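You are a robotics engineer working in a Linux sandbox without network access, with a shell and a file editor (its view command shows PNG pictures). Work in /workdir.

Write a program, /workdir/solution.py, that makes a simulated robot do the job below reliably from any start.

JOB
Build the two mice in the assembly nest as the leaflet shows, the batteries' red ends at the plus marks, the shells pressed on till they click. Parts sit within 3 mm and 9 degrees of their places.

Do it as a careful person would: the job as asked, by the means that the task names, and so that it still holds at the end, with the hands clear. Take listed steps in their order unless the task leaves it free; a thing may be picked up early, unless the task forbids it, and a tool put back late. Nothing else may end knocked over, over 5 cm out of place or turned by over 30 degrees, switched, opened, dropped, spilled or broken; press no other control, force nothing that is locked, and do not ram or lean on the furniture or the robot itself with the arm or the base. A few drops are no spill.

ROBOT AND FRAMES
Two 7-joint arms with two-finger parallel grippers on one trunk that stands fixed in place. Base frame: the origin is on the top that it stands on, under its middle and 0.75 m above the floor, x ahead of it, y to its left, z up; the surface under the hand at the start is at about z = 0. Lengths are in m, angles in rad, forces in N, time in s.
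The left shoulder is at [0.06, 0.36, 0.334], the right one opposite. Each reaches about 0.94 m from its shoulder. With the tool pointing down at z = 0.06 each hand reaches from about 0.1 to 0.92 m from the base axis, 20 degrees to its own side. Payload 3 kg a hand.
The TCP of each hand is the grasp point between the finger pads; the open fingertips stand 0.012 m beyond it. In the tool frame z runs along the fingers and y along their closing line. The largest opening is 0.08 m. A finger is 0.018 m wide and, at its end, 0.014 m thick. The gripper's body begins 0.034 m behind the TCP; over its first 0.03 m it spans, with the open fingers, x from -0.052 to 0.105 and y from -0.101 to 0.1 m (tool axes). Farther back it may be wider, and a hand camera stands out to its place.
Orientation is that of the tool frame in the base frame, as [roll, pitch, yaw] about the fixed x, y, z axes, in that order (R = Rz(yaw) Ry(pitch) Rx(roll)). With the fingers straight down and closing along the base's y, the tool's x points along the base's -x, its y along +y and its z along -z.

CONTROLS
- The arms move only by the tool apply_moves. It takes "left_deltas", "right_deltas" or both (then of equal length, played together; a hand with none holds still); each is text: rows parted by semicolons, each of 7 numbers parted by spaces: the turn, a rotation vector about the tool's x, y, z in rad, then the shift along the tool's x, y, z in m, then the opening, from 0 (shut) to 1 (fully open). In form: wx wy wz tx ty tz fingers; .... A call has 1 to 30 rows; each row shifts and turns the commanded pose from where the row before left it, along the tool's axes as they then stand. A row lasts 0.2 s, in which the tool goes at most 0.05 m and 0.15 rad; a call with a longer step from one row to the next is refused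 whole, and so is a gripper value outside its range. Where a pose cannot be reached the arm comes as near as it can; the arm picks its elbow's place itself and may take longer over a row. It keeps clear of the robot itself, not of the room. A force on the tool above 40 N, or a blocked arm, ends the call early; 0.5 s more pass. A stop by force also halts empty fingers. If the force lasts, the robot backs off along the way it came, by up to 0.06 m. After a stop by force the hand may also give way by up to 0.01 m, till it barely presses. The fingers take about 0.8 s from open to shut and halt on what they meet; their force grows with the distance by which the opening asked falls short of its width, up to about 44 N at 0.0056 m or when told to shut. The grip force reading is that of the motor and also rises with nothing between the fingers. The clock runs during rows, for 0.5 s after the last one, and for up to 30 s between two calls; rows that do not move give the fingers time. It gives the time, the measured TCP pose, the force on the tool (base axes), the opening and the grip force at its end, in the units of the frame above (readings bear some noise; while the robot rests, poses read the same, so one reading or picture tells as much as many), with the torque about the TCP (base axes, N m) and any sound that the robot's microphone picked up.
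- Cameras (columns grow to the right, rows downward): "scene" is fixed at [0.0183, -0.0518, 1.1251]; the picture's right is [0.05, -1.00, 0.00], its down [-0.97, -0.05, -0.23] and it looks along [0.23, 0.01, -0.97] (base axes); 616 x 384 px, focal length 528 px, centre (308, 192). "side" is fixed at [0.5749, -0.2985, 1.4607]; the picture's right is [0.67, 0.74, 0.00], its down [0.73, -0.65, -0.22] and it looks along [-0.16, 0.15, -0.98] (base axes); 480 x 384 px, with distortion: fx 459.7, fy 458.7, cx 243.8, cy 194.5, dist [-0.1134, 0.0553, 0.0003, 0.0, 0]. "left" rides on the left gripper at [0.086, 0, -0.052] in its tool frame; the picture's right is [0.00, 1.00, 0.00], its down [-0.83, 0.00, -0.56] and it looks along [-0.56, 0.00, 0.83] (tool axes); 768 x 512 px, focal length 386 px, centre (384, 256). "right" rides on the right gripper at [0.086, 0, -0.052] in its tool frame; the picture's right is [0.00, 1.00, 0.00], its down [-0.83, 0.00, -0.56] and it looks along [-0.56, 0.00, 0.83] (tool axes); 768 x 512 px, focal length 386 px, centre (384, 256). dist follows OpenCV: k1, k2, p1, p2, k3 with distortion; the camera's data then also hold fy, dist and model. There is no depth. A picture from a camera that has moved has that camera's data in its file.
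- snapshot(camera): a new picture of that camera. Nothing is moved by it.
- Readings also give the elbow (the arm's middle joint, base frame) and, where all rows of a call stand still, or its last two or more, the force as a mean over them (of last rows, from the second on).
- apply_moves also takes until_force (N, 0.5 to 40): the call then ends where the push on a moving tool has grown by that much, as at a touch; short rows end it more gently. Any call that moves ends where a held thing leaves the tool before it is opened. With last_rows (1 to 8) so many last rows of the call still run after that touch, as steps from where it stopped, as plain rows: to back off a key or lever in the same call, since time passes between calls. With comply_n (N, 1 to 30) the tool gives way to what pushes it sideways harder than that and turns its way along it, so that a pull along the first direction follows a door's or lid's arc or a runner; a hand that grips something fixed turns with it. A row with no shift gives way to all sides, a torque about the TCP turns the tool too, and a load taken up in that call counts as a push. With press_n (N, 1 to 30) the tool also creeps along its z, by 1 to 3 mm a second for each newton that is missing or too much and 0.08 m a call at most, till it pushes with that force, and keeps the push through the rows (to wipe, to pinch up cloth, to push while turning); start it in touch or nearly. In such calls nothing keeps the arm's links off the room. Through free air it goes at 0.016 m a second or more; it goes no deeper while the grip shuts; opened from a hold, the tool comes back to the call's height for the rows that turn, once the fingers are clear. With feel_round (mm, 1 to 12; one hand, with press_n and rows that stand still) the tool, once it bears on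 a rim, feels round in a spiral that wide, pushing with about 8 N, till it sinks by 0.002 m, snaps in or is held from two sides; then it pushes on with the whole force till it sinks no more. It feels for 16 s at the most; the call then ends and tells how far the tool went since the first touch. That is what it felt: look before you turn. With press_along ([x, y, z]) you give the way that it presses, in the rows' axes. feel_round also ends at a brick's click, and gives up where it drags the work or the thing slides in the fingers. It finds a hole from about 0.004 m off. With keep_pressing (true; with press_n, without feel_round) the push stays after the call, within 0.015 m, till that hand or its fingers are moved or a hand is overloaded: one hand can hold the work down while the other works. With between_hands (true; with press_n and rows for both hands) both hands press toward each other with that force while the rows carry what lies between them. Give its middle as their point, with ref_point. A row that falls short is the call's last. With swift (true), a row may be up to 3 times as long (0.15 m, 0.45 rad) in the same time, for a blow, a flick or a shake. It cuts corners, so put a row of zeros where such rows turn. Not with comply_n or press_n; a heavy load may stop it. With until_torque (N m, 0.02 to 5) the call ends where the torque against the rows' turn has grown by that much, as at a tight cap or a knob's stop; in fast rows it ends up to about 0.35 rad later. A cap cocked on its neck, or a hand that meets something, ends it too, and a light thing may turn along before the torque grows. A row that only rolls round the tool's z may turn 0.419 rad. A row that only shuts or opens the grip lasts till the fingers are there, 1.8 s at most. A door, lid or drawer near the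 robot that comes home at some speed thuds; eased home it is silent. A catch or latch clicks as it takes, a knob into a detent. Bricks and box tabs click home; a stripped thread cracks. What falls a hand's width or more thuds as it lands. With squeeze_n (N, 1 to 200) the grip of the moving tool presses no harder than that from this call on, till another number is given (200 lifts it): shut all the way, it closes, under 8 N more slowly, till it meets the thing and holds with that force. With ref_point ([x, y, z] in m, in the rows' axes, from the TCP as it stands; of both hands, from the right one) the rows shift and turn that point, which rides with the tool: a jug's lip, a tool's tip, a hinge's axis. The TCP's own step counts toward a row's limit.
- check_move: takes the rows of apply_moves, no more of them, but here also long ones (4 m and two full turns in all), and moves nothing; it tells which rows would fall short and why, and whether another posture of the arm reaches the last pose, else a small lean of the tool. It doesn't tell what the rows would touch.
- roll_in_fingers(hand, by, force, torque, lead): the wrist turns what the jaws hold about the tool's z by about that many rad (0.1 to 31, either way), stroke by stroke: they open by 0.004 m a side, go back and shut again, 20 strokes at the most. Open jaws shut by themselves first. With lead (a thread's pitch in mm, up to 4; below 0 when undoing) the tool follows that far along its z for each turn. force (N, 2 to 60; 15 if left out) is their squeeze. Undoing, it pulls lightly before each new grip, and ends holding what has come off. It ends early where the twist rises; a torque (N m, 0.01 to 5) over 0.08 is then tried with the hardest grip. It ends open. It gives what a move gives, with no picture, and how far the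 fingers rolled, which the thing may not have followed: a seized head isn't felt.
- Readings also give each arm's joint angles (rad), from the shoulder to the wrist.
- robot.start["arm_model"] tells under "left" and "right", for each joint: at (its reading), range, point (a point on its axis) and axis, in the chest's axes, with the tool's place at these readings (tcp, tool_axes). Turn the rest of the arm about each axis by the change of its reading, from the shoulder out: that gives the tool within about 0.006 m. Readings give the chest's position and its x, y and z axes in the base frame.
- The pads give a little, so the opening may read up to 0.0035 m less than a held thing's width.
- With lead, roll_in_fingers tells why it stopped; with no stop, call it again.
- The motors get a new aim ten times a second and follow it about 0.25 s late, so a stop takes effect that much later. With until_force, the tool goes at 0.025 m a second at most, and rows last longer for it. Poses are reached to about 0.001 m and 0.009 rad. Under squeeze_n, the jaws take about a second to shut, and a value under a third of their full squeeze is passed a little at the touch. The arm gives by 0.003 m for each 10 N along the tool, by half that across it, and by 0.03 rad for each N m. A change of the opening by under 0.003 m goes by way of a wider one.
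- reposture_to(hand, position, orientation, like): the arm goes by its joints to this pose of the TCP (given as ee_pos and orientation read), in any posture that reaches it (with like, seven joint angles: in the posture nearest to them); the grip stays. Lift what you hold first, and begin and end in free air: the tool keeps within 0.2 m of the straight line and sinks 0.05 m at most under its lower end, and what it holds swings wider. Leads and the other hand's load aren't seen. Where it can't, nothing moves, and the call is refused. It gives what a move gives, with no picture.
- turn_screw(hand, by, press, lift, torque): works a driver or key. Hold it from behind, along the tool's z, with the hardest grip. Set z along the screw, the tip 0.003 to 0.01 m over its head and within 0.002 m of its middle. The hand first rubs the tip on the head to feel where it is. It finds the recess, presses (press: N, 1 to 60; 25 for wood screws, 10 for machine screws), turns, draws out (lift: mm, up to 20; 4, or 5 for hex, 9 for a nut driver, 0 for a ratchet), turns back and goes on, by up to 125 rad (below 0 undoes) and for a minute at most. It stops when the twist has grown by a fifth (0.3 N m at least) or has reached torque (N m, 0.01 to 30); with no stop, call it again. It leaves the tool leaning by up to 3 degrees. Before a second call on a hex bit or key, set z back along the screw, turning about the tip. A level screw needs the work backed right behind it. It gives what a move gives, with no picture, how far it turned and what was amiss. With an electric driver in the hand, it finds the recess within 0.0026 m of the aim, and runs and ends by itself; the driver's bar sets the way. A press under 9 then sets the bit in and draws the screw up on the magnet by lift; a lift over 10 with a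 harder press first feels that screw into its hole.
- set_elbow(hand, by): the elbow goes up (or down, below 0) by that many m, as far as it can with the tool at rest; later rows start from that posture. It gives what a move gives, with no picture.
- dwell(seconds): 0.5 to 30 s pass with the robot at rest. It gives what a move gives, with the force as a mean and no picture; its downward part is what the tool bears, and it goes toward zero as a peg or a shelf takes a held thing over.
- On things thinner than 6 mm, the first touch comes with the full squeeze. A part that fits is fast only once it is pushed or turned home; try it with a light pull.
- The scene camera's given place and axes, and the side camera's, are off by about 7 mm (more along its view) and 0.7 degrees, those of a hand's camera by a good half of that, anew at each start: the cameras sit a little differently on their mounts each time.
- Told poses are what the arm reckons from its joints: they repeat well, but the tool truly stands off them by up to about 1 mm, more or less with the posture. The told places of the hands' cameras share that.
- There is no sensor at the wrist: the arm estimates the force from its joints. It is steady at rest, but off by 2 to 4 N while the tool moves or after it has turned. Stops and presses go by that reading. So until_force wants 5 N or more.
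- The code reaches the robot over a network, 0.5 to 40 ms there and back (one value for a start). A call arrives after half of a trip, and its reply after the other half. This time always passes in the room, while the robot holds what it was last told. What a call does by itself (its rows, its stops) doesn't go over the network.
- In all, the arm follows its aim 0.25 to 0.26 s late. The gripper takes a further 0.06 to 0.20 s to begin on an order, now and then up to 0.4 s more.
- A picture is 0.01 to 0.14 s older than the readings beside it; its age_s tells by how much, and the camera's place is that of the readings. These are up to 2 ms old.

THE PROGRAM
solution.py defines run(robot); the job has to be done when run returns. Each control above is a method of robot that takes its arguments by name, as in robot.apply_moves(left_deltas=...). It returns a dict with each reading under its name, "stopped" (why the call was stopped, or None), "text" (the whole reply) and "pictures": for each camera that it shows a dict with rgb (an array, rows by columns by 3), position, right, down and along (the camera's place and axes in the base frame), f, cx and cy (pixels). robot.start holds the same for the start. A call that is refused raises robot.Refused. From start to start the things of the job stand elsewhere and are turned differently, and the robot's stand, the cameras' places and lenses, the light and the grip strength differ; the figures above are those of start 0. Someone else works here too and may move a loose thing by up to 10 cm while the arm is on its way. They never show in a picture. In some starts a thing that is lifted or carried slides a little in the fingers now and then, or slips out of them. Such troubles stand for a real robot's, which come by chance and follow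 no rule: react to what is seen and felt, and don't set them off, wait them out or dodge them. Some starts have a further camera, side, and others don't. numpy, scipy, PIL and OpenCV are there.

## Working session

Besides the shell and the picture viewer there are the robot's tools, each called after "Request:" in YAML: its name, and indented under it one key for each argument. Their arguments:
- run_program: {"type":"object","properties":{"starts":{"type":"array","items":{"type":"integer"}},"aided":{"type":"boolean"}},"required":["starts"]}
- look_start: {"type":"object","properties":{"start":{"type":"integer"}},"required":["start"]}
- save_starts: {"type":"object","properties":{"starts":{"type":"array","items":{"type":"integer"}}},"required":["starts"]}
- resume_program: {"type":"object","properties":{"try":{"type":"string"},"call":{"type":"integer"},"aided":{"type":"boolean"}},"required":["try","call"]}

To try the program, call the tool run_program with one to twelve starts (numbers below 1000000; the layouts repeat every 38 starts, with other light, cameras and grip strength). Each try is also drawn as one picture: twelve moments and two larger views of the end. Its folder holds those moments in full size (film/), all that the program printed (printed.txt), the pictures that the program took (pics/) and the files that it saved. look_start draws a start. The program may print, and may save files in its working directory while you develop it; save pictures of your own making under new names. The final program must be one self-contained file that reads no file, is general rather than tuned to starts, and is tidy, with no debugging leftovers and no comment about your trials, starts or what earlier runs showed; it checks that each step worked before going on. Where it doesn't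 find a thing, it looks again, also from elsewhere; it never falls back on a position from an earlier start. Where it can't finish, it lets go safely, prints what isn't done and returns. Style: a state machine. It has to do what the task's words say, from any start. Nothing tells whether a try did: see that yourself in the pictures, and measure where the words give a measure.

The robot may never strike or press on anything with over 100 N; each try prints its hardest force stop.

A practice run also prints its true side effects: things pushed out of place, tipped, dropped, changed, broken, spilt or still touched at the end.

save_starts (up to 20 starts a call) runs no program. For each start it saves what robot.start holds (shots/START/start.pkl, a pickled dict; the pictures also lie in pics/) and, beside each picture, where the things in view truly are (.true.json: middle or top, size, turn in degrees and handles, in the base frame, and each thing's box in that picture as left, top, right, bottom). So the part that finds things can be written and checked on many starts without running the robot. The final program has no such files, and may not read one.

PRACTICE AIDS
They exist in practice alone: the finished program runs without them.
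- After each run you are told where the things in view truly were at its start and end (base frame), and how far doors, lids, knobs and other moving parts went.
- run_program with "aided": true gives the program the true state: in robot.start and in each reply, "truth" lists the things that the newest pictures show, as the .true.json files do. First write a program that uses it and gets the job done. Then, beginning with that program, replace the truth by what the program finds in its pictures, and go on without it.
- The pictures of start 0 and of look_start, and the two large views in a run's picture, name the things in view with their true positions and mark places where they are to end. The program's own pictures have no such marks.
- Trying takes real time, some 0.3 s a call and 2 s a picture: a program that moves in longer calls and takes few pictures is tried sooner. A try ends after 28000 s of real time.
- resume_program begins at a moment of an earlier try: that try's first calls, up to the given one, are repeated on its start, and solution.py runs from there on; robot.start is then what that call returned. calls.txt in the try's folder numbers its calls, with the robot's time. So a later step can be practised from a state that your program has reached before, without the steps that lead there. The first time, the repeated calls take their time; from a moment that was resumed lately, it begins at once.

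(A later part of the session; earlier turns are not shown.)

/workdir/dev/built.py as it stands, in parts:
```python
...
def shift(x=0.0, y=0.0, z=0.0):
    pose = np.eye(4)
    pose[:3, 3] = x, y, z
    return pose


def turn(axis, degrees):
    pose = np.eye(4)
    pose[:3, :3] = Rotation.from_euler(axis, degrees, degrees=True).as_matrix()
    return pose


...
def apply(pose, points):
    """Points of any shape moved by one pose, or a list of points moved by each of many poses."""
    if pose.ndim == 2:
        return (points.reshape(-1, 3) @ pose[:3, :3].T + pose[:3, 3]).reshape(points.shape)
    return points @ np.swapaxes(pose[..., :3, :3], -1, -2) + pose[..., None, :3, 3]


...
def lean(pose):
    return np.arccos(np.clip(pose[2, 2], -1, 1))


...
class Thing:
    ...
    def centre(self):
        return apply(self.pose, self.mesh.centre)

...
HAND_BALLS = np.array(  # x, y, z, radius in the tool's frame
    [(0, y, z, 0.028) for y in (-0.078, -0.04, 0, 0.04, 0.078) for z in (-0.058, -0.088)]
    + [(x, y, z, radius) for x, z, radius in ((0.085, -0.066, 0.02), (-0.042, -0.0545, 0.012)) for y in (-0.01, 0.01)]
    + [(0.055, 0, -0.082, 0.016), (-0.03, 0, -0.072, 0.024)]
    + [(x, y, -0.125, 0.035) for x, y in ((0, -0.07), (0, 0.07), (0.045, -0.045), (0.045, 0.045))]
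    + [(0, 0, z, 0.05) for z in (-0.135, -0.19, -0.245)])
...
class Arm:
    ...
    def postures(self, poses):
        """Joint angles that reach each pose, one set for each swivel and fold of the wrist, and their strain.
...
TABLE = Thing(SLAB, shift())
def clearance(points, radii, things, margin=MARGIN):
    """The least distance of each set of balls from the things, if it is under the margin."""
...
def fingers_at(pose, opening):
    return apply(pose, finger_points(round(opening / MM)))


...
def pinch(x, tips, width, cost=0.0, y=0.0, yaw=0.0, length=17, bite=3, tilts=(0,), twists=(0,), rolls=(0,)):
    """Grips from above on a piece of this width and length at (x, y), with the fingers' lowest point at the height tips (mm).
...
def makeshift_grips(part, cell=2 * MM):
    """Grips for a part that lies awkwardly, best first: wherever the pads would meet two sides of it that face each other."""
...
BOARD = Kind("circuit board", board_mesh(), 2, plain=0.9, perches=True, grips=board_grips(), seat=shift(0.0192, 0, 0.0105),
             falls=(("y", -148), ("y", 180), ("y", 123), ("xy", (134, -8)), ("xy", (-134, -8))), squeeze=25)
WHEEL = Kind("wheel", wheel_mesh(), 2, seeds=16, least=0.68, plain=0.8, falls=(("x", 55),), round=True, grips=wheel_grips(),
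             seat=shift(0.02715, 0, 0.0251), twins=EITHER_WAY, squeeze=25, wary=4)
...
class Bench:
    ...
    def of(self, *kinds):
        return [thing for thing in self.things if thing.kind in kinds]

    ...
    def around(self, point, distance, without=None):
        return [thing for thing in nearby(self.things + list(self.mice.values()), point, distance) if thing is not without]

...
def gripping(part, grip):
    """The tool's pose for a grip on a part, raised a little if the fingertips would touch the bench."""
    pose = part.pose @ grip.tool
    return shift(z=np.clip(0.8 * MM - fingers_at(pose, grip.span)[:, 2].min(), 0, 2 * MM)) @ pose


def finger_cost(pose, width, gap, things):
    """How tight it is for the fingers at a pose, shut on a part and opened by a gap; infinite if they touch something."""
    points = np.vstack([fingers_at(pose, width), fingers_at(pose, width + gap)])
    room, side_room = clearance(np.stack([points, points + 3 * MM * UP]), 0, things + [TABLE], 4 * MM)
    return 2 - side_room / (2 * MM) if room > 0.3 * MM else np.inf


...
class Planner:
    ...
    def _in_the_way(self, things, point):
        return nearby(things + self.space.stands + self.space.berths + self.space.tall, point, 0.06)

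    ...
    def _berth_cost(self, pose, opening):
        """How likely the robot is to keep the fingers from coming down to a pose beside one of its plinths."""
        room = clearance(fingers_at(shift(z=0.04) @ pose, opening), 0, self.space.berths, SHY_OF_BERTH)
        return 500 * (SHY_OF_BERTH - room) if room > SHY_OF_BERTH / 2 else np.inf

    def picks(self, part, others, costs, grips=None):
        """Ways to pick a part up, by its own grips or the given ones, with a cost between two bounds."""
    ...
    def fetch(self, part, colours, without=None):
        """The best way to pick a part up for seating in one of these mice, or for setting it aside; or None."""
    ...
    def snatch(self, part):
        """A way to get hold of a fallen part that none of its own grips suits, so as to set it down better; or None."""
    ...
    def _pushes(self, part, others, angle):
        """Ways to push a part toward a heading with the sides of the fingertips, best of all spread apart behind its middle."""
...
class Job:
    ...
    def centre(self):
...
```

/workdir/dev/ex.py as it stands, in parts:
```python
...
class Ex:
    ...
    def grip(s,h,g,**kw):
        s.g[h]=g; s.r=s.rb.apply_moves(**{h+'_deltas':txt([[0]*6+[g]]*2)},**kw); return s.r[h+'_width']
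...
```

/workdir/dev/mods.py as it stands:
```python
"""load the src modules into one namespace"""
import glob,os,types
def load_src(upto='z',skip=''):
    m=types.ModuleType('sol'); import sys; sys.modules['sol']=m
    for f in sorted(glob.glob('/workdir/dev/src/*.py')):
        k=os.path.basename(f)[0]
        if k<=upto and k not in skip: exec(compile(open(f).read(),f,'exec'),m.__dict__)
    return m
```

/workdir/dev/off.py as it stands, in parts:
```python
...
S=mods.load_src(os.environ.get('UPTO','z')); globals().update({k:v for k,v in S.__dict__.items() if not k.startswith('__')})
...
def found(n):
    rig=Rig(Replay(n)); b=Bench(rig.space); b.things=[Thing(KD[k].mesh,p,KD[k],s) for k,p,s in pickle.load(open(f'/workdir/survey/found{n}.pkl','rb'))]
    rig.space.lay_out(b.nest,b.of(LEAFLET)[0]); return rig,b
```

```bash
cd /workdir/dev; for r in 029_start71 034_start413; do echo $r; grep -A7 "shove left\|shove right" ../runs/$r/trace.txt | grep "shove\|pick\|>>\|found" | cut -c1-170 | head -12; done
cat > t_33.py <<'E'
from rv import *
import built as S,time,sys,pickle
from dataclasses import replace
np.set_printoptions(suppress=True,linewidth=200,precision=2)
rig,b=found(33); P=S.Planner(rig.space,b)
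t=min(b.of(S.BOARD),key=lambda t:np.linalg.norm(t.centre[:2]-(.178,.399)))
t.pose=S.shift(.1781,.3986)@S.turn('z',155.6)
print([(o.kind.name,(o.centre*1e3).round()) for o in b.around(t.centre,.1,t)])
others=b.around(t.centre,.3,t); close=P._in_the_way(others,t.centre)
def why(grips):
    n=[0,0,0,0,0]; R=[]
    for g in grips:
        if S.lean(t.pose@g.tool)<=S.LEVEL: continue
        n[0]+=1; pose=S.gripping(t,g)
        if not np.isfinite(S.finger_cost(pose,g.span,.006,close)+P._berth_cost(pose,g.span+.006)): continue
        n[1]+=1; balls=S.apply(pose,S.HAND_BALLS[:,:3]); up=balls+(0,0,.06)
        rb=min(S.clearance(x,S.HAND_BALLS[:,3],rig.space.berths) for x in(balls,up)); ro=S.clearance(balls,S.HAND_BALLS[:,3],others+[S.TABLE])
        R.append((min(rb,ro),rb,ro,g.cost,pose[:3,2],[np.isfinite(a.postures(pose[None])[1]).any() for a in rig.arms]))
    print(n)
    for r in sorted(R,key=lambda r:-r[0])[:8]: print('  berth %.1f others %.1f cost %.1f'%(r[1]*1e3,r[2]*1e3,r[3]),r[4],r[5])
why(t.kind.grips); T=time.time(); mg=S.makeshift_grips(t); why(mg); print(time.time()-T)
b.upset.add(t.kind); T=time.time(); s=P.snatch(t); print('snatch',s and (s.arm.name,s.pose[:3,3]*1e3,s.pose[:3,2],s.grip.width,s.grip.span,s.cost),time.time()-T)
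for a in range(0,360,20):
    r=P._pushes(t,others,a)
    if r: print(a,len(r),r[0].arm.name,'%.1f'%r[0].cost,r[0].pose[:3,3]*1e3,r[0].pose[:3,2],r[0].gap)
E
timeout 120 python t_33.py
```

```text
029_start71
   shove left [-11.3  64.    0. ] [202.7 364.7  16.6] [-0.2 -0.3 -0.9] 0.0
   REFUSED reposture_to left [203. 365.  89.] it found no way there; nothing moved
   found holder 1.27; circuit board 1.37; wheel 1.09 pic 32
   shove left [-32.5  56.3   0. ] [204.3 396.1  16.5] [-0.1 -0.3 -0.9] 0.0
   REFUSED reposture_to left [131. 703. 201.] it found no way there; nothing moved
   found holder 0.96; circuit board 1.42; wheel 1.01 pic 33
   shove left [-32.5  56.3   0. ] [181.8 438.3  18.7] [-0.5 -0.3 -0.8] 0.0
   REFUSED reposture_to left [182. 438.  91.] it found no way there; nothing moved
   found circuit board 1.38 pic 34
   shove left [-11.3  64.    0. ] [178.3 423.2  17.9] [-0.7 -0.2 -0.7] 0.0
   REFUSED reposture_to left [178. 423.  90.] it found no way there; nothing moved
   found circuit board 1.40 pic 35
034_start413
   shove left [-32.5  56.3   0. ] [209.6 383.   17.6] [-0.2 -0.3 -0.9] 0.0
   REFUSED reposture_to left [337. 515. 157.] it found no way there; nothing moved
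   found circuit board 1.38 pic 34
>> Setback in EXAMINE: the circuit board seems to lie elsewhere
   shove left [-32.5  56.3   0. ] [204.9 383.4  16.5] [-0.2 -0.3 -0.9] 0.0
   found circuit board 1.39 pic 36
   shove left [-11.3  64.    0. ] [172.6 430.8  17.9] [-0.7 -0.2 -0.7] 0.0
   REFUSED reposture_to left [173. 431.  90.] it found no way there; nothing moved
   found circuit board 1.45 pic 37
   pick left grip 151 cost 2.8 total 9.4 gap 12 [137.6 501.1   8.6] ['white'] [-1.   0.  -0.1  2.9 -0.   1.1 -0. ] truth-est [-0.6 -0.1  0.4] tilt 0/0
Traceback (most recent call last):
  File "/workdir/dev/t_33.py", line 6, in <module>
    t=min(b.of(S.BOARD),key=lambda t:np.linalg.norm(t.centre[:2]-(.178,.399)))
ValueError: min() iterable argument is empty
```

```bash
cd /workdir/dev; head -12 rv.py; grep -n "def found" -A12 *.py | head -20
```

```text
"""offline access to a recorded run: R=Run(dir|'19' |'19,0'); R.view(pic), R.fits, R.truth(pic); CLI: rv.py run pic[:kind] ... -> v/rv.png"""
from off import *
import glob
def rundir(r):
    if os.path.isdir(str(r)): return r
    a=str(r).split(','); return sorted(glob.glob('/workdir/runs/%03d_start%s'%(int(a[0]),a[1] if a[1:] else '*')))[0]
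class Run:
    def __init__(s,r):
        s.dir=rundir(r); s.start,s.calls=pickle.load(open(s.dir+'/rec.pkl','rb')); s.fits=pickle.load(open(s.dir+'/fits.pkl','rb'))
        s.snaps=[(k,c[1]['camera'],c[2]) for k,c in enumerate(s.calls) if c[0]=='snapshot']; s.tint={}
        for k,cam,r in s.snaps:
            if cam not in s.tint: s.tint[cam]=unit(np.median(s.raw(r,cam)[200:].reshape(-1,3),axis=0))*3**.5
off.py:28:def found(n):
off.py-29-    rig=Rig(Replay(n)); b=Bench(rig.space); b.things=[Thing(KD[k].mesh,p,KD[k],s) for k,p,s in pickle.load(open(f'/workdir/survey/found{n}.pkl','rb'))]
off.py-30-    rig.space.lay_out(b.nest,b.of(LEAFLET)[0]); return rig,b
```

```bash
cd /workdir/dev; head -8 off.py; sed -i 's/^import built as S,time,sys,pickle/import time,sys,pickle,off as S/' t_33.py; timeout 120 python t_33.py
```

```text
"""offline access to surveys"""
import mods,pickle,os,cv2,time,sys,numpy as np
S=mods.load_src(os.environ.get('UPTO','z')); globals().update({k:v for k,v in S.__dict__.items() if not k.startswith('__')})
from common import tile,label,load,survey,save
from dbg import d6,draw,TN,bind
bind(S)
np.set_printoptions(suppress=True,linewidth=200,precision=2)
class Replay:
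[('holder', array([278., 385.,  14.])), ('white base', array([221., 555.,   8.])), ('wheel', array([278., 386.,  26.]))]
[136, 11, 0, 0, 0]
  berth -0.8 others -2.5 cost 3.4 [-0.37  0.17 -0.91] [np.True_, np.True_]
  berth -5.7 others -3.7 cost 3.9 [-0.61  0.28 -0.74] [np.True_, np.True_]
  berth 7.1 others -5.9 cost 3.6 [-0.48  0.22 -0.85] [np.True_, np.True_]
  berth 6.5 others -7.1 cost 4.0 [-0.7   0.32 -0.64] [np.True_, np.True_]
  berth -10.7 others 9.7 cost 3.1 [-0.22  0.1  -0.97] [np.True_, np.True_]
  berth -20.0 others 6.1 cost 3.6 [-0.48  0.22 -0.85] [np.True_, np.True_]
  berth 16.5 others -24.7 cost 3.9 [-0.61  0.28 -0.74] [np.True_, np.True_]
  berth -28.9 others 13.0 cost 3.4 [-0.37  0.17 -0.91] [np.True_, np.True_]
[1452, 16, 0, 0, 0]
  berth -5.7 others 11.1 cost 3.4 [-0.34 -0.15 -0.93] [np.True_, np.False_]
  berth 10.1 others -8.4 cost 4.1 [-0.63 -0.13 -0.77] [np.True_, np.False_]
  berth -8.7 others -1.4 cost 4.1 [-0.37  0.   -0.93] [np.True_, np.True_]
  berth -9.4 others 11.4 cost 3.5 [-0.34 -0.15 -0.93] [np.True_, np.False_]
  berth 3.9 others -21.9 cost 4.9 [-0.52  0.38 -0.77] [np.True_, np.True_]
  berth 16.7 others -22.4 cost 4.7 [-0.63  0.13 -0.77] [np.True_, np.True_]
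  berth -23.6 others 12.8 cost 4.3 [-0.04 -0.37 -0.93] [np.True_, np.False_]
  berth -29.6 others 25.0 cost 3.8 [ 0.  0. -1.] [np.False_, np.True_]
4.1542277336120605
snatch None 5.2962799072265625
120 1 left 6.9 [209.86 382.99  17.58] [-0.16 -0.3  -0.94] 0.0
280 1 left 6.7 [192.64 428.18  17.58] [-0.29  0.18 -0.94] 0.0
```

```bash
cd /workdir/dev; cat > t_33b.py <<'E'
from off import *
import itertools,off as S
rig,b=found(33); P=Planner(rig.space,b)
t=min(b.of(BOARD),key=lambda t:np.linalg.norm(t.centre[:2]-(.178,.399)))
fam={'fork':dict(x=7.95,tips=9.8,width=14.6,length=10),'forkhi':dict(x=7.95,tips=12.5,width=14.6,length=10),'fork90':dict(x=7.95,tips=9.8,width=10,yaw=90,length=14.6),'fork90hi':dict(x=7.95,tips=12.5,width=10,yaw=90,length=14.6),
 'chip':dict(x=-12,tips=1.9,width=9.9,length=10.8),'chip90':dict(x=-12,tips=1.9,width=10.8,length=9.9,yaw=90)}
t.pose=shift(.1781,.3986)@turn('z',155.6)
others=b.around(t.centre,.3,t); close=P._in_the_way(others,t.centre)
for name in sys.argv[1:]:
    R=[]
    for tilt,tw,ro in itertools.product(range(-50,51,5),(0,-10,10,-20,20,-30,30),(0,-8,8)):
        for g in pinch(**fam[name],tilts=(tilt,),twists=(tw,),rolls=(ro,)):
            pose=gripping(t,g); balls=apply(pose,HAND_BALLS[:,:3])
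            rb=min(clearance(x,HAND_BALLS[:,3],rig.space.berths) for x in(balls,balls+(0,0,.06))); rx=clearance(balls,HAND_BALLS[:,3],others+[TABLE])
            if min(rb,rx)<0: continue
            f=clearance(fingers_at(shift(z=.04)@pose,g.span+.006),0,rig.space.berths)
            own=clearance(fingers_at(pose,g.span+.006),0,[t])
            pk=P.picks(t,others,(0,99),[g]) if f>.004 else []
            R.append((min(rb,rx,f),'berth %.1f others %.1f fingers %.1f own %.1f'%(rb*1e3,rx*1e3,f*1e3,own*1e3),tilt,tw,ro,pose[2,0].round(2),[(p.arm.name,round(p.cost,1)) for p in pk]))
    print(name)
    for r in sorted(R,key=lambda r:-r[0])[:7]: print('  ',*r[1:])
if 'chip' in sys.argv:
    w=[o for o in others if o.kind is WHEEL and np.linalg.norm(o.centre-t.centre)<.15][0]
    p=P.fetch(t,(),w); print('without wheel',p and (p.arm.name,p.cost,BOARD.grips.index(p.grip)))
E
timeout 100 python t_33b.py fork forkhi chip > /tmp/a0 2>&1 & timeout 100 python t_33b.py fork90 fork90hi chip90 > /tmp/a1 2>&1; wait; cat /tmp/a0 /tmp/a1
```

```text
fork
   berth 1.0 others 0.4 fingers 0.8 own 1.2 -50 20 8 0.76 []
   berth 2.0 others 1.7 fingers -2.1 own 2.0 -50 10 8 0.76 []
   berth 2.9 others 2.8 fingers -3.8 own 2.3 -50 0 8 0.76 []
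forkhi
   berth 1.0 others 0.3 fingers 0.8 own 3.5 -50 20 8 0.76 []
   berth 2.0 others 1.7 fingers -2.1 own 2.7 -50 10 8 0.76 []
   berth 2.9 others 5.4 fingers -3.8 own 2.7 -50 0 8 0.76 []
chip
without wheel None
fork90
fork90hi
   berth 1.1 others 0.0 fingers 3.2 own 4.2 -35 -30 8 -0.57 []
   berth 5.5 others 0.0 fingers -0.3 own 3.6 -35 -20 -8 -0.57 []
   berth 3.4 others 0.0 fingers -2.8 own 3.4 -35 -10 -8 -0.57 []
chip90
   berth 7.7 others 7.7 fingers 15.2 own -1.0 -25 -30 -8 -0.42 []
   berth 4.5 others 4.2 fingers 11.9 own -1.4 -20 -20 -8 -0.34 []
   berth 4.1 others 7.0 fingers 15.1 own -2.6 -25 -30 0 -0.42 []
   berth 3.6 others 7.0 fingers 11.6 own -1.7 -25 -20 0 -0.42 []
   berth 9.3 others 2.3 fingers 11.8 own -1.7 -25 -20 -8 -0.42 []
   berth 2.2 others 11.8 fingers 15.4 own -0.9 -20 -30 -8 -0.34 []
   berth 0.6 others 7.7 fingers 15.0 own -1.5 -25 -30 8 -0.42 []
```

```bash
cd /workdir/dev; ls; ls src; cat t_33b.py; cat off.py | head -80
```

```text
__pycache__
a_rx.py
a_rx2.py
a_rx3.py
a_rx4.py
a_rx5.py
a_wh.py
bat.py
bench.py
both.sh
build.py
built.py
calls.py
common.py
dbg.py
e1.py
e2.py
ed.py
ex.py
f_rx.py
g_rx.py
g_wh.py
he.py
he4.pkl
kin0.py
lab.py
m1.py
m2.py
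m3.py
m4.py
m5.py
mods.py
off.py
ortho.py
plain_035.py
plain_038.py
plainlib.py
q1.py
q2.py
q3.py
q4.py
q5.py
q6.py
q7.py
q8.py
q9.py
rv.py
rx
rxf.pkl
shapefit.py
src
src_bak1
src_bak10
src_bak11
src_bak2
src_bak3
src_bak4
src_bak5
src_bak6
src_bak7
src_bak8
src_bak9
state_a.pkl
state_b.pkl
state_c.pkl
state_d.pkl
state_e.pkl
state_f.pkl
stats.py
t_33.py
t_33b.py
t_a.py
t_b1.py
t_b2.py
t_batt.py
t_berth.py
t_cal.py
t_cal2.py
t_cock.py
t_cock2.py
t_col.py
t_crop.py
t_fall.py
t_find.py
t_fing.py
t_held.py
t_held0.py
t_held1.py
t_held2.py
t_held3.py
t_held4.py
t_held5.py
t_leaf.py
t_plan.py
t_prof.py
t_rank.py
t_ref.py
t_ref2.py
t_ref3.py
t_ref4.py
t_refuse.py
t_route.py
t_route2.py
t_rx.py
t_rx2.py
t_scan.py
t_seat.py
t_self.py
t_self2.py
t_shove.py
t_show.py
t_slips.py
t_slot.py
t_slot2.py
t_sn.py
t_stuck.py
t_sv.py
t_top.py
t_up.py
t_ver.py
t_wheel.py
t_wheel0.py
t_why.py
tr.py
trace_run.py
v_end.py
v_end2.py
x_cock.py
x_drop.py
x_lab.py
x_probe.py
x_probe2.py
x_probe3.py
x_probe4.py
x_sim.py
a_geometry.py
b_models.py
c_vision.py
d_arm.py
e_space.py
f_rig.py
g_kinds.py
h_find.py
i_plan.py
j_job.py
from off import *
import itertools,off as S
rig,b=found(33); P=Planner(rig.space,b)
t=min(b.of(BOARD),key=lambda t:np.linalg.norm(t.centre[:2]-(.178,.399)))
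fam={'fork':dict(x=7.95,tips=9.8,width=14.6,length=10),'forkhi':dict(x=7.95,tips=12.5,width=14.6,length=10),'fork90':dict(x=7.95,tips=9.8,width=10,yaw=90,length=14.6),'fork90hi':dict(x=7.95,tips=12.5,width=10,yaw=90,length=14.6),
 'chip':dict(x=-12,tips=1.9,width=9.9,length=10.8),'chip90':dict(x=-12,tips=1.9,width=10.8,length=9.9,yaw=90)}
t.pose=shift(.1781,.3986)@turn('z',155.6)
others=b.around(t.centre,.3,t); close=P._in_the_way(others,t.centre)
for name in sys.argv[1:]:
    R=[]
    for tilt,tw,ro in itertools.product(range(-50,51,5),(0,-10,10,-20,20,-30,30),(0,-8,8)):
        for g in pinch(**fam[name],tilts=(tilt,),twists=(tw,),rolls=(ro,)):
            pose=gripping(t,g); balls=apply(pose,HAND_BALLS[:,:3])
            rb=min(clearance(x,HAND_BALLS[:,3],rig.space.berths) for x in(balls,balls+(0,0,.06))); rx=clearance(balls,HAND_BALLS[:,3],others+[TABLE])
            if min(rb,rx)<0: continue
            f=clearance(fingers_at(shift(z=.04)@pose,g.span+.006),0,rig.space.berths)
            own=clearance(fingers_at(pose,g.span+.006),0,[t])
            pk=P.picks(t,others,(0,99),[g]) if f>.004 else []
            R.append((min(rb,rx,f),'berth %.1f others %.1f fingers %.1f own %.1f'%(rb*1e3,rx*1e3,f*1e3,own*1e3),tilt,tw,ro,pose[2,0].round(2),[(p.arm.name,round(p.cost,1)) for p in pk]))
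    print(name)
    for r in sorted(R,key=lambda r:-r[0])[:7]: print('  ',*r[1:])
if 'chip' in sys.argv:
    w=[o for o in others if o.kind is WHEEL and np.linalg.norm(o.centre-t.centre)<.15][0]
    p=P.fetch(t,(),w); print('without wheel',p and (p.arm.name,p.cost,BOARD.grips.index(p.grip)))
"""offline access to surveys"""
import mods,pickle,os,cv2,time,sys,numpy as np
S=mods.load_src(os.environ.get('UPTO','z')); globals().update({k:v for k,v in S.__dict__.items() if not k.startswith('__')})
from common import tile,label,load,survey,save
from dbg import d6,draw,TN,bind
bind(S)
np.set_printoptions(suppress=True,linewidth=200,precision=2)
class Replay:
    Refused=KeyError
    def __init__(s,n): s.start,s.log=survey(n); s.k=0
    def snapshot(s,camera): s.k+=1; return s.log[s.k-1]
NOM=np.eye(4); NOM[:3,:3]=Rotation.from_matrix(np.array([[0,-.828,-.5607],[1,0,0],[0,-.5607,.828]])).as_matrix(); NOM[:3,3]=[.086,0,-.052]
def truths(n):
    st,log=survey(n); T={}
    for r in [st]+log:
        for t in r['truth']:
            if 'centre' in t: T[(t['name'],tuple(t['centre']))]=t
    return list(T.values())
def prep(n):
    rb=Replay(n); rig=Rig(rb); V=[]
    for a in rig.arms: a.mount=NOM
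    for r in rb.log:
        (k,p),=r['pictures'].items(); a=rig.arms[k=='right']; a.pose=camera_pose(p)@inverse(NOM); a.width=.08
        was=a.sighted; V.append(rig.look(a))
        if not a.sighted: print('CAL failed',n,k)
    return rig,V
KD={k.name:k for tier in SEARCH_ORDER for k in tier}
def found(n):
    rig=Rig(Replay(n)); b=Bench(rig.space); b.things=[Thing(KD[k].mesh,p,KD[k],s) for k,p,s in pickle.load(open(f'/workdir/survey/found{n}.pkl','rb'))]
    rig.space.lay_out(b.nest,b.of(LEAFLET)[0]); return rig,b
```

```bash
cd /workdir; wc solution.py; grep -n "^def \|^class \|    def " solution.py | sed -n 1,400p
```

```text
  2507  17005 136517 solution.py
28:def shift(x=0.0, y=0.0, z=0.0):
34:def turn(axis, degrees):
40:def pose_of(step):
47:def step_of(pose):
51:def inverse(pose):
55:def apply(pose, points):
62:def about(point, motion):
66:def gap(a, b):
72:def lean(pose):
76:def dot(a, b):
80:def unit(vectors):
99:def loft(rings, paint, capped=True):
121:def level(outline, z):
125:def oblong(x, y, length, width):
129:def circle(x, y, radius, sides=16):
134:def prism(outline, bottom, top, paint):
138:def box(x, y, length, width, bottom, top, paint):
142:def lathe(x, y, profile, paint, sides=16):
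147:def moved(solids, pose):
151:class Mesh:
154:    def __init__(self, solids):
175:    def hulls(self):
180:    def skin(self):
187:    def joined(self, other, pose):
192:class Thing:
199:    def centre(self):
203:    def points(self):
213:def mouse_outline(inset):
220:def fork(x, y, bottom, notch, paint):
228:def base_mesh(paint):
243:def board_mesh():
254:def wheel_mesh():
261:def battery_mesh():
267:def receiver_mesh():
268:    def ring(inset, z):
276:def shell_mesh(paint, end):
278:    def height(x, y):
283:    def half_width(x):
286:    def flank(x, slot):
291:    def wall(sections):
305:def nest_mesh():
314:def holder_mesh():
318:def leaflet_mesh():
325:def plinth_mesh():
326:    def outline(side, rear):
333:def berth_mesh():
339:def post_mesh():
348:def fingers_mesh(opening):
368:def tone(rgb):
376:class View:
379:    def __init__(self, rgb, lens, pose, fingers):
384:    def evidence(self, paint):
394:    def _tones(self):
397:    def _nearness(self, paint):
402:    def grain(self):
414:    def covered(self, scene):
425:    def pixels(self, local):
428:    def project(self, points):
431:    def inside(self, pixels, border=3):
435:    def rays(self, pixels):
438:    def on_level(self, pixels, z):
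443:    def cast(self, pixels, scene):
481:def sample(image, pixels):
489:def contrast(a, b):
494:class Edges:
497:    def __init__(self, view, mesh, pose, others, reach):
522:    def _expect(view, spots, across, scene):
535:    def _scan(self, view, across, step, doubt, reach):
553:def nearest_edges(offsets, strength, moved_by, width):
561:def best_step(rows, strength, worth, stiffness, drift, reach):
577:def fit(mesh, pose, views, others, slack, reaches=(8, 3, 2), axes=np.eye(3), home=None):
621:def angle_about(axis, start, end):
626:def two_turns(outer, inner, start, end, branch):
635:class Arm:
638:    def __init__(self, name, model, chest):
657:    def _shape(self):
670:    def spin(self, joint, change):
678:    def links(self, joints):
682:    def tool(self, joints):
685:    def levelled(self, joints, heights, ups):
698:    def within_limits(self, joints):
701:    def balls(self, joints):
705:    def wrist(self, joints):
708:    def spare(self, joints):
712:    def postures(self, poses):
759:def clearance(points, radii, things, margin=MARGIN):
772:def ball_gap(centres, radii, other_centres, other_radii):
778:def corners(mesh):
783:def finger_points(opening):
789:def fingers_at(pose, opening):
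793:class Space:
796:    def __init__(self, arms):
805:    def lay_out(self, nest, leaflet):
811:    def other(self, arm):
814:    def admits(self, points):
817:    def body_room(self, arm, joints, things, beside):
828:    def travel_room(self, arm, joints, beside):
837:    def _rate(self, arm, ways, beside):
848:    def route(self, arm, goal, beside):
876:class Setback(Exception):
880:class Rig:
883:    def __init__(self, robot):
896:    def read(self, reply):
906:    def play(self, arm, way, **options):
923:    def slide(self, arm, *poses, pace=0.02, rest=2, **options):
932:    def move(self, arm, pose, **options):
937:    def jaws(self, arm, opening, squeeze=200):
942:    def open_up(self, arm):
947:    def swing(self, arm, joints, pose=None):
970:    def ways_to(self, arm, poses, costs):
980:    def park(self, arm):
984:    def picture(self, arm):
992:    def look(self, arm):
999:    def sight(arm, rgb, lens):
1013:def camera_pose(picture):
1019:def nearest_on(way, pose):
1031:class Grip:
1039:    def held(self):
1044:def both_ways(*angles):
1048:def pinch(x, tips, width, cost=0.0, y=0.0, yaw=0.0, length=17, bite=3, tilts=(0,), twists=(0,), rolls=(0,)):
1070:def turned_grips(grips, motion, cost=0.0):
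1074:def righting(grips):
1082:def base_grips():
1090:def board_grips():
1101:def wheel_grips():
1110:def battery_grips():
1123:def receiver_grips():
1142:def shell_grips(end, near):
1153:def makeshift_grips(part, cell=2 * MM):
1175:def fingertip_poses():
1189:class Kind:
1213:    def rest_at(self, pose):
1253:def upright(kind, pose, up):
1261:def pattern(mesh, rest):
1285:def resting(mesh, rest):
1291:def likeness(view, mesh, pose, rest=FLAT):
1297:def weigh(means, mesh, rest):
1303:def cap_score(view, pose, others):
1322:def slot_score(view, pose, end):
1330:def axle_score(view, pose):
1344:def novelty(view, thing, others):
1355:def tell_tale(kind, view, pose, others):
1366:class Search:
1369:    def __init__(self, views, blanked, supports):
1373:    def _plan(self, paint, unseen, origin, cell, shape):
1388:    def _seeds(self, kind, rest, area, count):
1398:        def plan(paint, unseen, z):
1401:        def mean(pose, paint, weight, spots):
1422:    def _traces(self, kind, rest, area, count, tile=48, border=96):
1447:    def _clearest(self, mesh, rest, pose):
1459:    def settle(self, kind, pose):
1469:        def attempt(seed, rise, tilt):
1488:    def candidates(self, kind, rests, area):
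1495:def grounding(thing, sight, others):
1503:def overlap(a, b):
1505:    def over(one, other):
1511:def coincides(thing, others):
1515:def favour(things, likelier, margin):
1521:def lies_over(upper, lower):
1526:def scene_of(things):
1530:def nearby(things, point, distance):
1534:def height_of(things, point):
1541:class Bench:
1544:    def __init__(self, space):
1552:    def of(self, *kinds):
1556:    def nest(self):
1560:    def parts(self):
1563:    def around(self, point, distance, without=None):
1566:    def missing(self):
1570:    def area(self, kind):
1579:    def scan(self, views, stale=(), window=(-np.inf, np.inf)):
1598:    def _candidates(self, kind, views, area, hints):
1634:class Reach:
1651:    def raised(self):
1655:    def stations(self):
1659:    def target(self):
1663:def gripping(part, grip):
1669:def finger_cost(pose, width, gap, things):
1676:def rise_for(tool, part):
1680:class Planner:
1681:    def __init__(self, space, bench):
1686:    def _posed(self, reaches, things, start=None):
1707:    def _in_the_way(self, things, point):
1712:    def _way_out(self, part):
1722:    def _berth_cost(self, pose, opening):
1727:    def picks(self, part, others, costs, grips=None):
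1739:    def fetch(self, part, colours, without=None):
1759:    def snatch(self, part):
1772:    def _passable(self, pick, part, put):
1781:    def detour(self, part):
1786:    def _placings(self, pick, part, held, goals):
1804:    def seating(self, pick, part, held, colours):
1810:    def _free_spots(self, arm, part):
1817:        def stretch(arm, points):
1829:    def standing(self, pick, part, held):
1858:    def _serves_nest(self, arm):
1862:    def destination(self, pick, colours):
1870:    def pressing(self, shell, colour):
1874:    def centring(self, battery, colour):
1878:    def _over_seat(self, part, colour, tips, opening):
1887:    def burden(self, part):
1892:    def neighbours(self, part):
1898:    def _pushes(self, part, others, angle):
1925:    def shove(self, part, colours):
1944:    def remedy(self, part, colours):
1966:class State(Enum):
1986:class Job:
1987:    def __init__(self, robot):
2001:    def run(self):
2013:    def survey(self):
2035:    def view_from(self, arms, cameras, costs, park=True):
2049:    def look_at(self, point, distance):
2055:    def use(self, arm, park=True):
2060:    def refit(self, thing, view, slack, reaches, also=()):
2064:    def refit_host(self, host, view, also=()):
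2075:    def refresh(self, view, point, reach, stale=()):
2089:    def miss(self, kind, point):
2094:    def dismiss(self, part):
2101:    def search(self):
2119:    def choose(self):
2139:    def examine(self):
2156:    def plan(self):
2176:    def shove(self):
2190:    def travel(self, reach):
2195:    def stand_over(self, reach, height):
2204:    def come_down(self, pose):
2212:    def grasp(self):
2264:    def measure_grip(self, view):
2272:        def attempt(slip, slack, reaches, doubt):
2285:    def inspect(self):
2295:    def goal(self):
2299:    def align(self):
2312:    def lower(self):
2324:        def height():
2338:    def heard_click(self):
2341:    def let_go(self, gap):
2351:    def release(self):
2365:    def press(self):
2377:    def centre(self):
2391:    def refit_seated(self, part, view):
2400:    def check(self):
2417:    def judge(self, colours, from_afar=False):
2437:    def count_in(self, colour):
2455:    def lift(self):
2469:    def recover(self):
2482:    def finish(self):
2506:def run(robot):
```

```bash
cd /workdir; sed -n 1028,1102p solution.py; sed -n 1150,1250p solution.py
```

```text
@dataclass(eq=False)
class Grip:
    tool: np.ndarray        # the tool's pose in the part's frame
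    skew: np.ndarray        # the part of that by which the pads stand askew; the shutting fingers may turn it away
    width: float            # the part's width between the pads, square and askew
    span: float
    cost: float             # 0 for the surest grip

    @property
    def held(self):
        """The part's pose in the tool's frame, once it lies square between the pads."""
        return self.skew @ inverse(self.tool)


def both_ways(*angles):
    return (0, *(side * angle for angle in angles for side in (-1, 1)))


def pinch(x, tips, width, cost=0.0, y=0.0, yaw=0.0, length=17, bite=3, tilts=(0,), twists=(0,), rolls=(0,)):
    """Grips from above on a piece of this width and length at (x, y), with the fingers' lowest point at the height tips (mm).

    The hand stands either way round; it is tilted about its closing line, twisted about the vertical and rolled sideways.
    The pads' lowest stretch, about as high as bite, is centred on the piece.
    """
    grips = []
    for way, tilt, twist, roll in itertools.product((0, 180), tilts, twists, rolls):
        square = turn("z", yaw) @ turn("y", tilt) @ turn("z", way) @ DOWN
        if square[2, 0] < -0.7:     # the camera would hang lower than the fingers
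            continue
        edge = apply(square, np.c_[PAD_EDGE[:, 0], np.zeros(len(PAD_EDGE)), PAD_EDGE[:, 1]])
        spot = np.average(edge, axis=0, weights=np.exp(-edge[:, 2] / bite))
        lift = tips - edge[:, 2].min() + (width / 2 + 12) * np.sin(abs(roll) * DEG)
        square = shift(*np.array([x - spot[0], y - spot[1], lift]) * MM) @ square
        tool = about(np.array([x, y, tips + 3]) * MM, turn("z", yaw + twist) @ turn("x", roll) @ turn("z", -yaw)) @ square
        span = (width + length * np.sin(abs(twist) * DEG)) / np.cos(twist * DEG) + 6 * np.sin(abs(roll) * DEG)
        extra = 0.3 * bool(tilt) + abs(tilt) / 40 + bool(twist) + abs(twist) / 20 + abs(roll) / 8
        grips.append(Grip(tool, inverse(square) @ tool, width * MM, span * MM, cost + extra))
    return grips


def turned_grips(grips, motion, cost=0.0):
    return [replace(grip, tool=motion @ grip.tool, cost=grip.cost + cost) for grip in grips]


def righting(grips):
    """These grips, marked as the ones to choose for a part that must be turned upright."""
    return [replace(grip, cost=SURE / 2) for grip in grips]


TILTS = both_ways(14, 24, 32, 42, 50)


def base_grips():
    grips = pinch(-5, 1.2, 57.4, tilts=TILTS) + pinch(8, 1.2, 57.1, 0.4) + pinch(-18, 1.2, 57.5, 0.6, tilts=TILTS)
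    grips += pinch(-35, 9.5, 18.4, 2, tilts=TILTS) + pinch(-35, 9.5, 10.9, 2, yaw=90, tilts=TILTS)      # by the socket
    for side in (-1, 1):
        grips += pinch(-35, 9.5, 10.9, 2.5, y=4.5 * side, yaw=90) + pinch(6 + 4.5 * side, 11, 26.2, 2.5)
    return grips + pinch(-41, 9.5, 18.4, 2.5) + pinch(-35, 12.2, 18.4, 3) + pinch(-35, 12.2, 10.9, 3, yaw=90)


def board_grips():
    grips = pinch(7.95, 9.8, 14.6, length=10, tilts=both_ways(12, 25, 38), twists=both_ways(20))
    grips += pinch(7.95, 7.8, 14.6, rolls=(-13, 13), tilts=both_ways(20))
    grips += pinch(-12, 1.9, 9.9, 2.5, length=10.8, tilts=TILTS)
    for angle in (98, 106, 112, 118, 132, 148, 164, 180, 200):      # for one that lies upside down
        over = turned_grips(pinch(12.9, -1.5, 35.7), about(np.array([12.9, 0, 4]) * MM, turn("y", angle)), angle / 100)
        grips += righting(over) if angle < 120 else over
    grips += pinch(7.95, 5.5, 10, 1, yaw=90)
    return grips + pinch(7.95, 9.8, 10, 1.2, yaw=90, length=14.6, tilts=TILTS, twists=both_ways(20))


def wheel_grips():
    grips = pinch(0, 3.6, 6.8)
                            if (turn("y", end * 54) @ grip.tool)[2, 0] > 0.8 and lean(grip.tool) < 90 * DEG)


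def makeshift_grips(part, cell=2 * MM):
    """Grips for a part that lies awkwardly, best first: wherever the pads would meet two sides of it that face each other."""
    grips, size = [], int(part.mesh.radius / cell) + 6
    for yaw, tilt, roll in itertools.product(range(0, 180, 12), both_ways(22, 40), both_ways(18, 34)):
        frame = inverse(part.pose) @ shift(*part.centre) @ turn("z", yaw) @ turn("x", roll) @ turn("y", tilt) @ DOWN
        points = apply(inverse(frame), part.mesh.skin)
        sides = np.full((2, 2 * size + 1, 2 * size + 1), -1.0)      # how far it stands out toward either pad
        for side, sign in zip(sides, (1, -1)):
            np.maximum.at(side, tuple((points[:, ::2] / cell).round().astype(int).T + size), sign * points[:, 1])
        core, whole = (ndimage.maximum_filter(sides, (1, cells, cells)) for cells in (7, 11))
        slope = (np.maximum.accumulate(whole, axis=2) - core).max(0)
        width = ndimage.maximum_filter(sides.sum(0), 7)
        flaw = np.maximum(slope, core.sum(0) - width) / (1.6 * MM)
        for i, k in 2 * np.argwhere(((flaw < 1) & (width > 6 * MM) & (width < 66 * MM))[::2, ::2]):
            tool = frame @ shift((i - size) * cell, (core[0, i, k] - core[1, i, k]) / 2, (k - size) * cell - 3.3 * MM)
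            cost = 3 + flaw[i, k] + abs(tilt) / 60 + abs(roll) / 40 + np.hypot(i - size, k - size) / size
            grips += [Grip(tool @ twin, shift(), max(width[i, k] - 3 * MM, 6 * MM), core[:, i, k].sum(), cost)
                      for twin in EITHER_WAY]
    return sorted(grips, key=lambda grip: grip.cost)[::len(grips) // 3000 * 2 + 1]


@functools.cache
def fingertip_poses():
    """The tool in all its slants, with its shut fingertips just above the origin."""
    grips = pinch(0, 2, 0, tilts=both_ways(12, 20, 25, 29, 33, 42, 50), rolls=both_ways(8, 16, 24))
    slants = np.array([grip.tool for grip in grips])
    slants = slants[clearance(apply(slants, HAND_BALLS[:, :3]), HAND_BALLS[:, 3], [TABLE]) > 3 * MM]
    return np.concatenate([turn("z", yaw) @ slants for yaw in range(0, 180, 10)])


FLAT = ("y", 0)
TOPPLES = tuple(((axis, side * angle), FLAT) for axis, angle in (("x", 12), ("y", 25), ("y", 54), ("x", 45)) for side in (-1, 1))
EITHER_WAY = (shift(), turn("z", 180))


@dataclass(eq=False)
class Kind:
    name: str
    mesh: Mesh
    count: int = 1
    yaws: range = range(0, 360, 15)         # the headings to try when looking for it
    seeds: int = 4                          # how many likely places to try
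    least: float = 0.6                      # the least score at which it is worth a closer look
    plain: float = 1.0                      # the score that it should reach from close by
    shows: float = 0.45                     # the share of its edges that should show under the hand
    rests: tuple = (FLAT,)                  # the turns that give its ways of lying
    falls: tuple = ()                       # further ways of lying after a fall
    topples: tuple = TOPPLES                # slants at which it may be let go, each with the way that it then lies
    perches: bool = False                   # it may well lie aslant on other things
    round: bool = False                     # a turn about its y makes no difference
    grips: tuple = ()
    seat: np.ndarray = None                 # its place in the mouse (a base's: in its half of the nest)
    twins: tuple = (shift(),)               # turns that make no difference there
    snags: tuple = ()                       # ways in which it may catch there, relative to its seat
    hover: float = 0.015                    # how far above its seat it is lined up
    drop: float = 0.0                       # how far above its seat the fingers must stop
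    squeeze: float = 200
    clicks: bool = False
    wary: float = 0.25                      # how much better it must fit after a slide in the fingers for that to be believed

    def rest_at(self, pose):
        """The way of lying that is nearest to a pose."""
        return max(self.rests + self.falls,
                   key=lambda rest: max(turn(*rest)[2, :3] @ (pose @ twin)[2, :3] for twin in self.twins))


NEST = Kind("nest", nest_mesh(), yaws=range(-20, 21, 5), seeds=2)
LEAFLET = Kind("leaflet", leaflet_mesh())
HOLDER = Kind("holder", holder_mesh(), 2, range(-90, 90, 8))
CRADLE = shift(z=0.0258)    # a wheel's place in a holder

BOARD = Kind("circuit board", board_mesh(), 2, plain=0.9, perches=True, grips=board_grips(), seat=shift(0.0192, 0, 0.0105),
             falls=(("y", -148), ("y", 180), ("y", 123), ("xy", (134, -8)), ("xy", (-134, -8))), squeeze=25)
WHEEL = Kind("wheel", wheel_mesh(), 2, seeds=16, least=0.68, plain=0.8, falls=(("x", 55),), round=True, grips=wheel_grips(),
             seat=shift(0.02715, 0, 0.0251), twins=EITHER_WAY, squeeze=25, wary=4)
BATTERY = Kind("battery", battery_mesh(), 2, plain=1.15, perches=True, round=True, grips=battery_grips(),
               seat=shift(-0.016, 0, 0.0132), hover=0.02, drop=0.0053, squeeze=25, wary=1,
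               snags=tuple(shift(0, 2 * end * MM, 4 * MM) @ turn("x", 11 * end) for end in (-1, 1)))    # one end on a contact
RECEIVER = Kind("receiver", receiver_mesh(), 2, range(0, 360, 20), seeds=8, least=0.85, shows=0.1,
                rests=(FLAT, ("y", 90)), falls=(("x", 90), ("y", 180)),
                topples=((("x", 12), FLAT), (("y", 120), ("y", 90)), (("x", 115), ("x", 90))),
                grips=receiver_grips(), seat=shift(-0.035, 0, 0.008), twins=EITHER_WAY, hover=0.013, wary=4)

COLOURS = {"white": 0.055, "blue": -0.055}      # each mouse's half of the nest
BASES = {colour: Kind(f"{colour} base", base_mesh(colour), shows=0.35, grips=base_grips(), seat=shift(y=y, z=0.0198), hover=0.022)
         for colour, y in COLOURS.items()}
SHELLS, COVERS = ({colour: Kind(f"{colour} {name}", shell_mesh(colour, end), plain=1.05, shows=0.3, grips=shell_grips(end, near),
                                falls=(("y", end * 164), ("y", end * 110), ("y", -end * 90)),
                                seat=shift(z=0.0068), hover=0.035, clicks=True)
                   for colour in COLOURS}
                  for name, end, near in (("button shell", 1, 11.5), ("battery cover", -1, 9.5)))

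# The leaflet's steps, each with the kind of part for either mouse.
STEPS = [BASES, *(dict.fromkeys(COLOURS, kind) for kind in (BOARD, WHEEL, BATTERY, RECEIVER)), SHELLS, COVERS]

# Things are looked for in this order, so that the plainer ones are blanked out for the rest.
SEARCH_ORDER = [[NEST], [LEAFLET], [HOLDER], [BOARD], [*BASES.values(), *SHELLS.values(), *COVERS.values()],
                [WHEEL], [BATTERY], [RECEIVER]]
```

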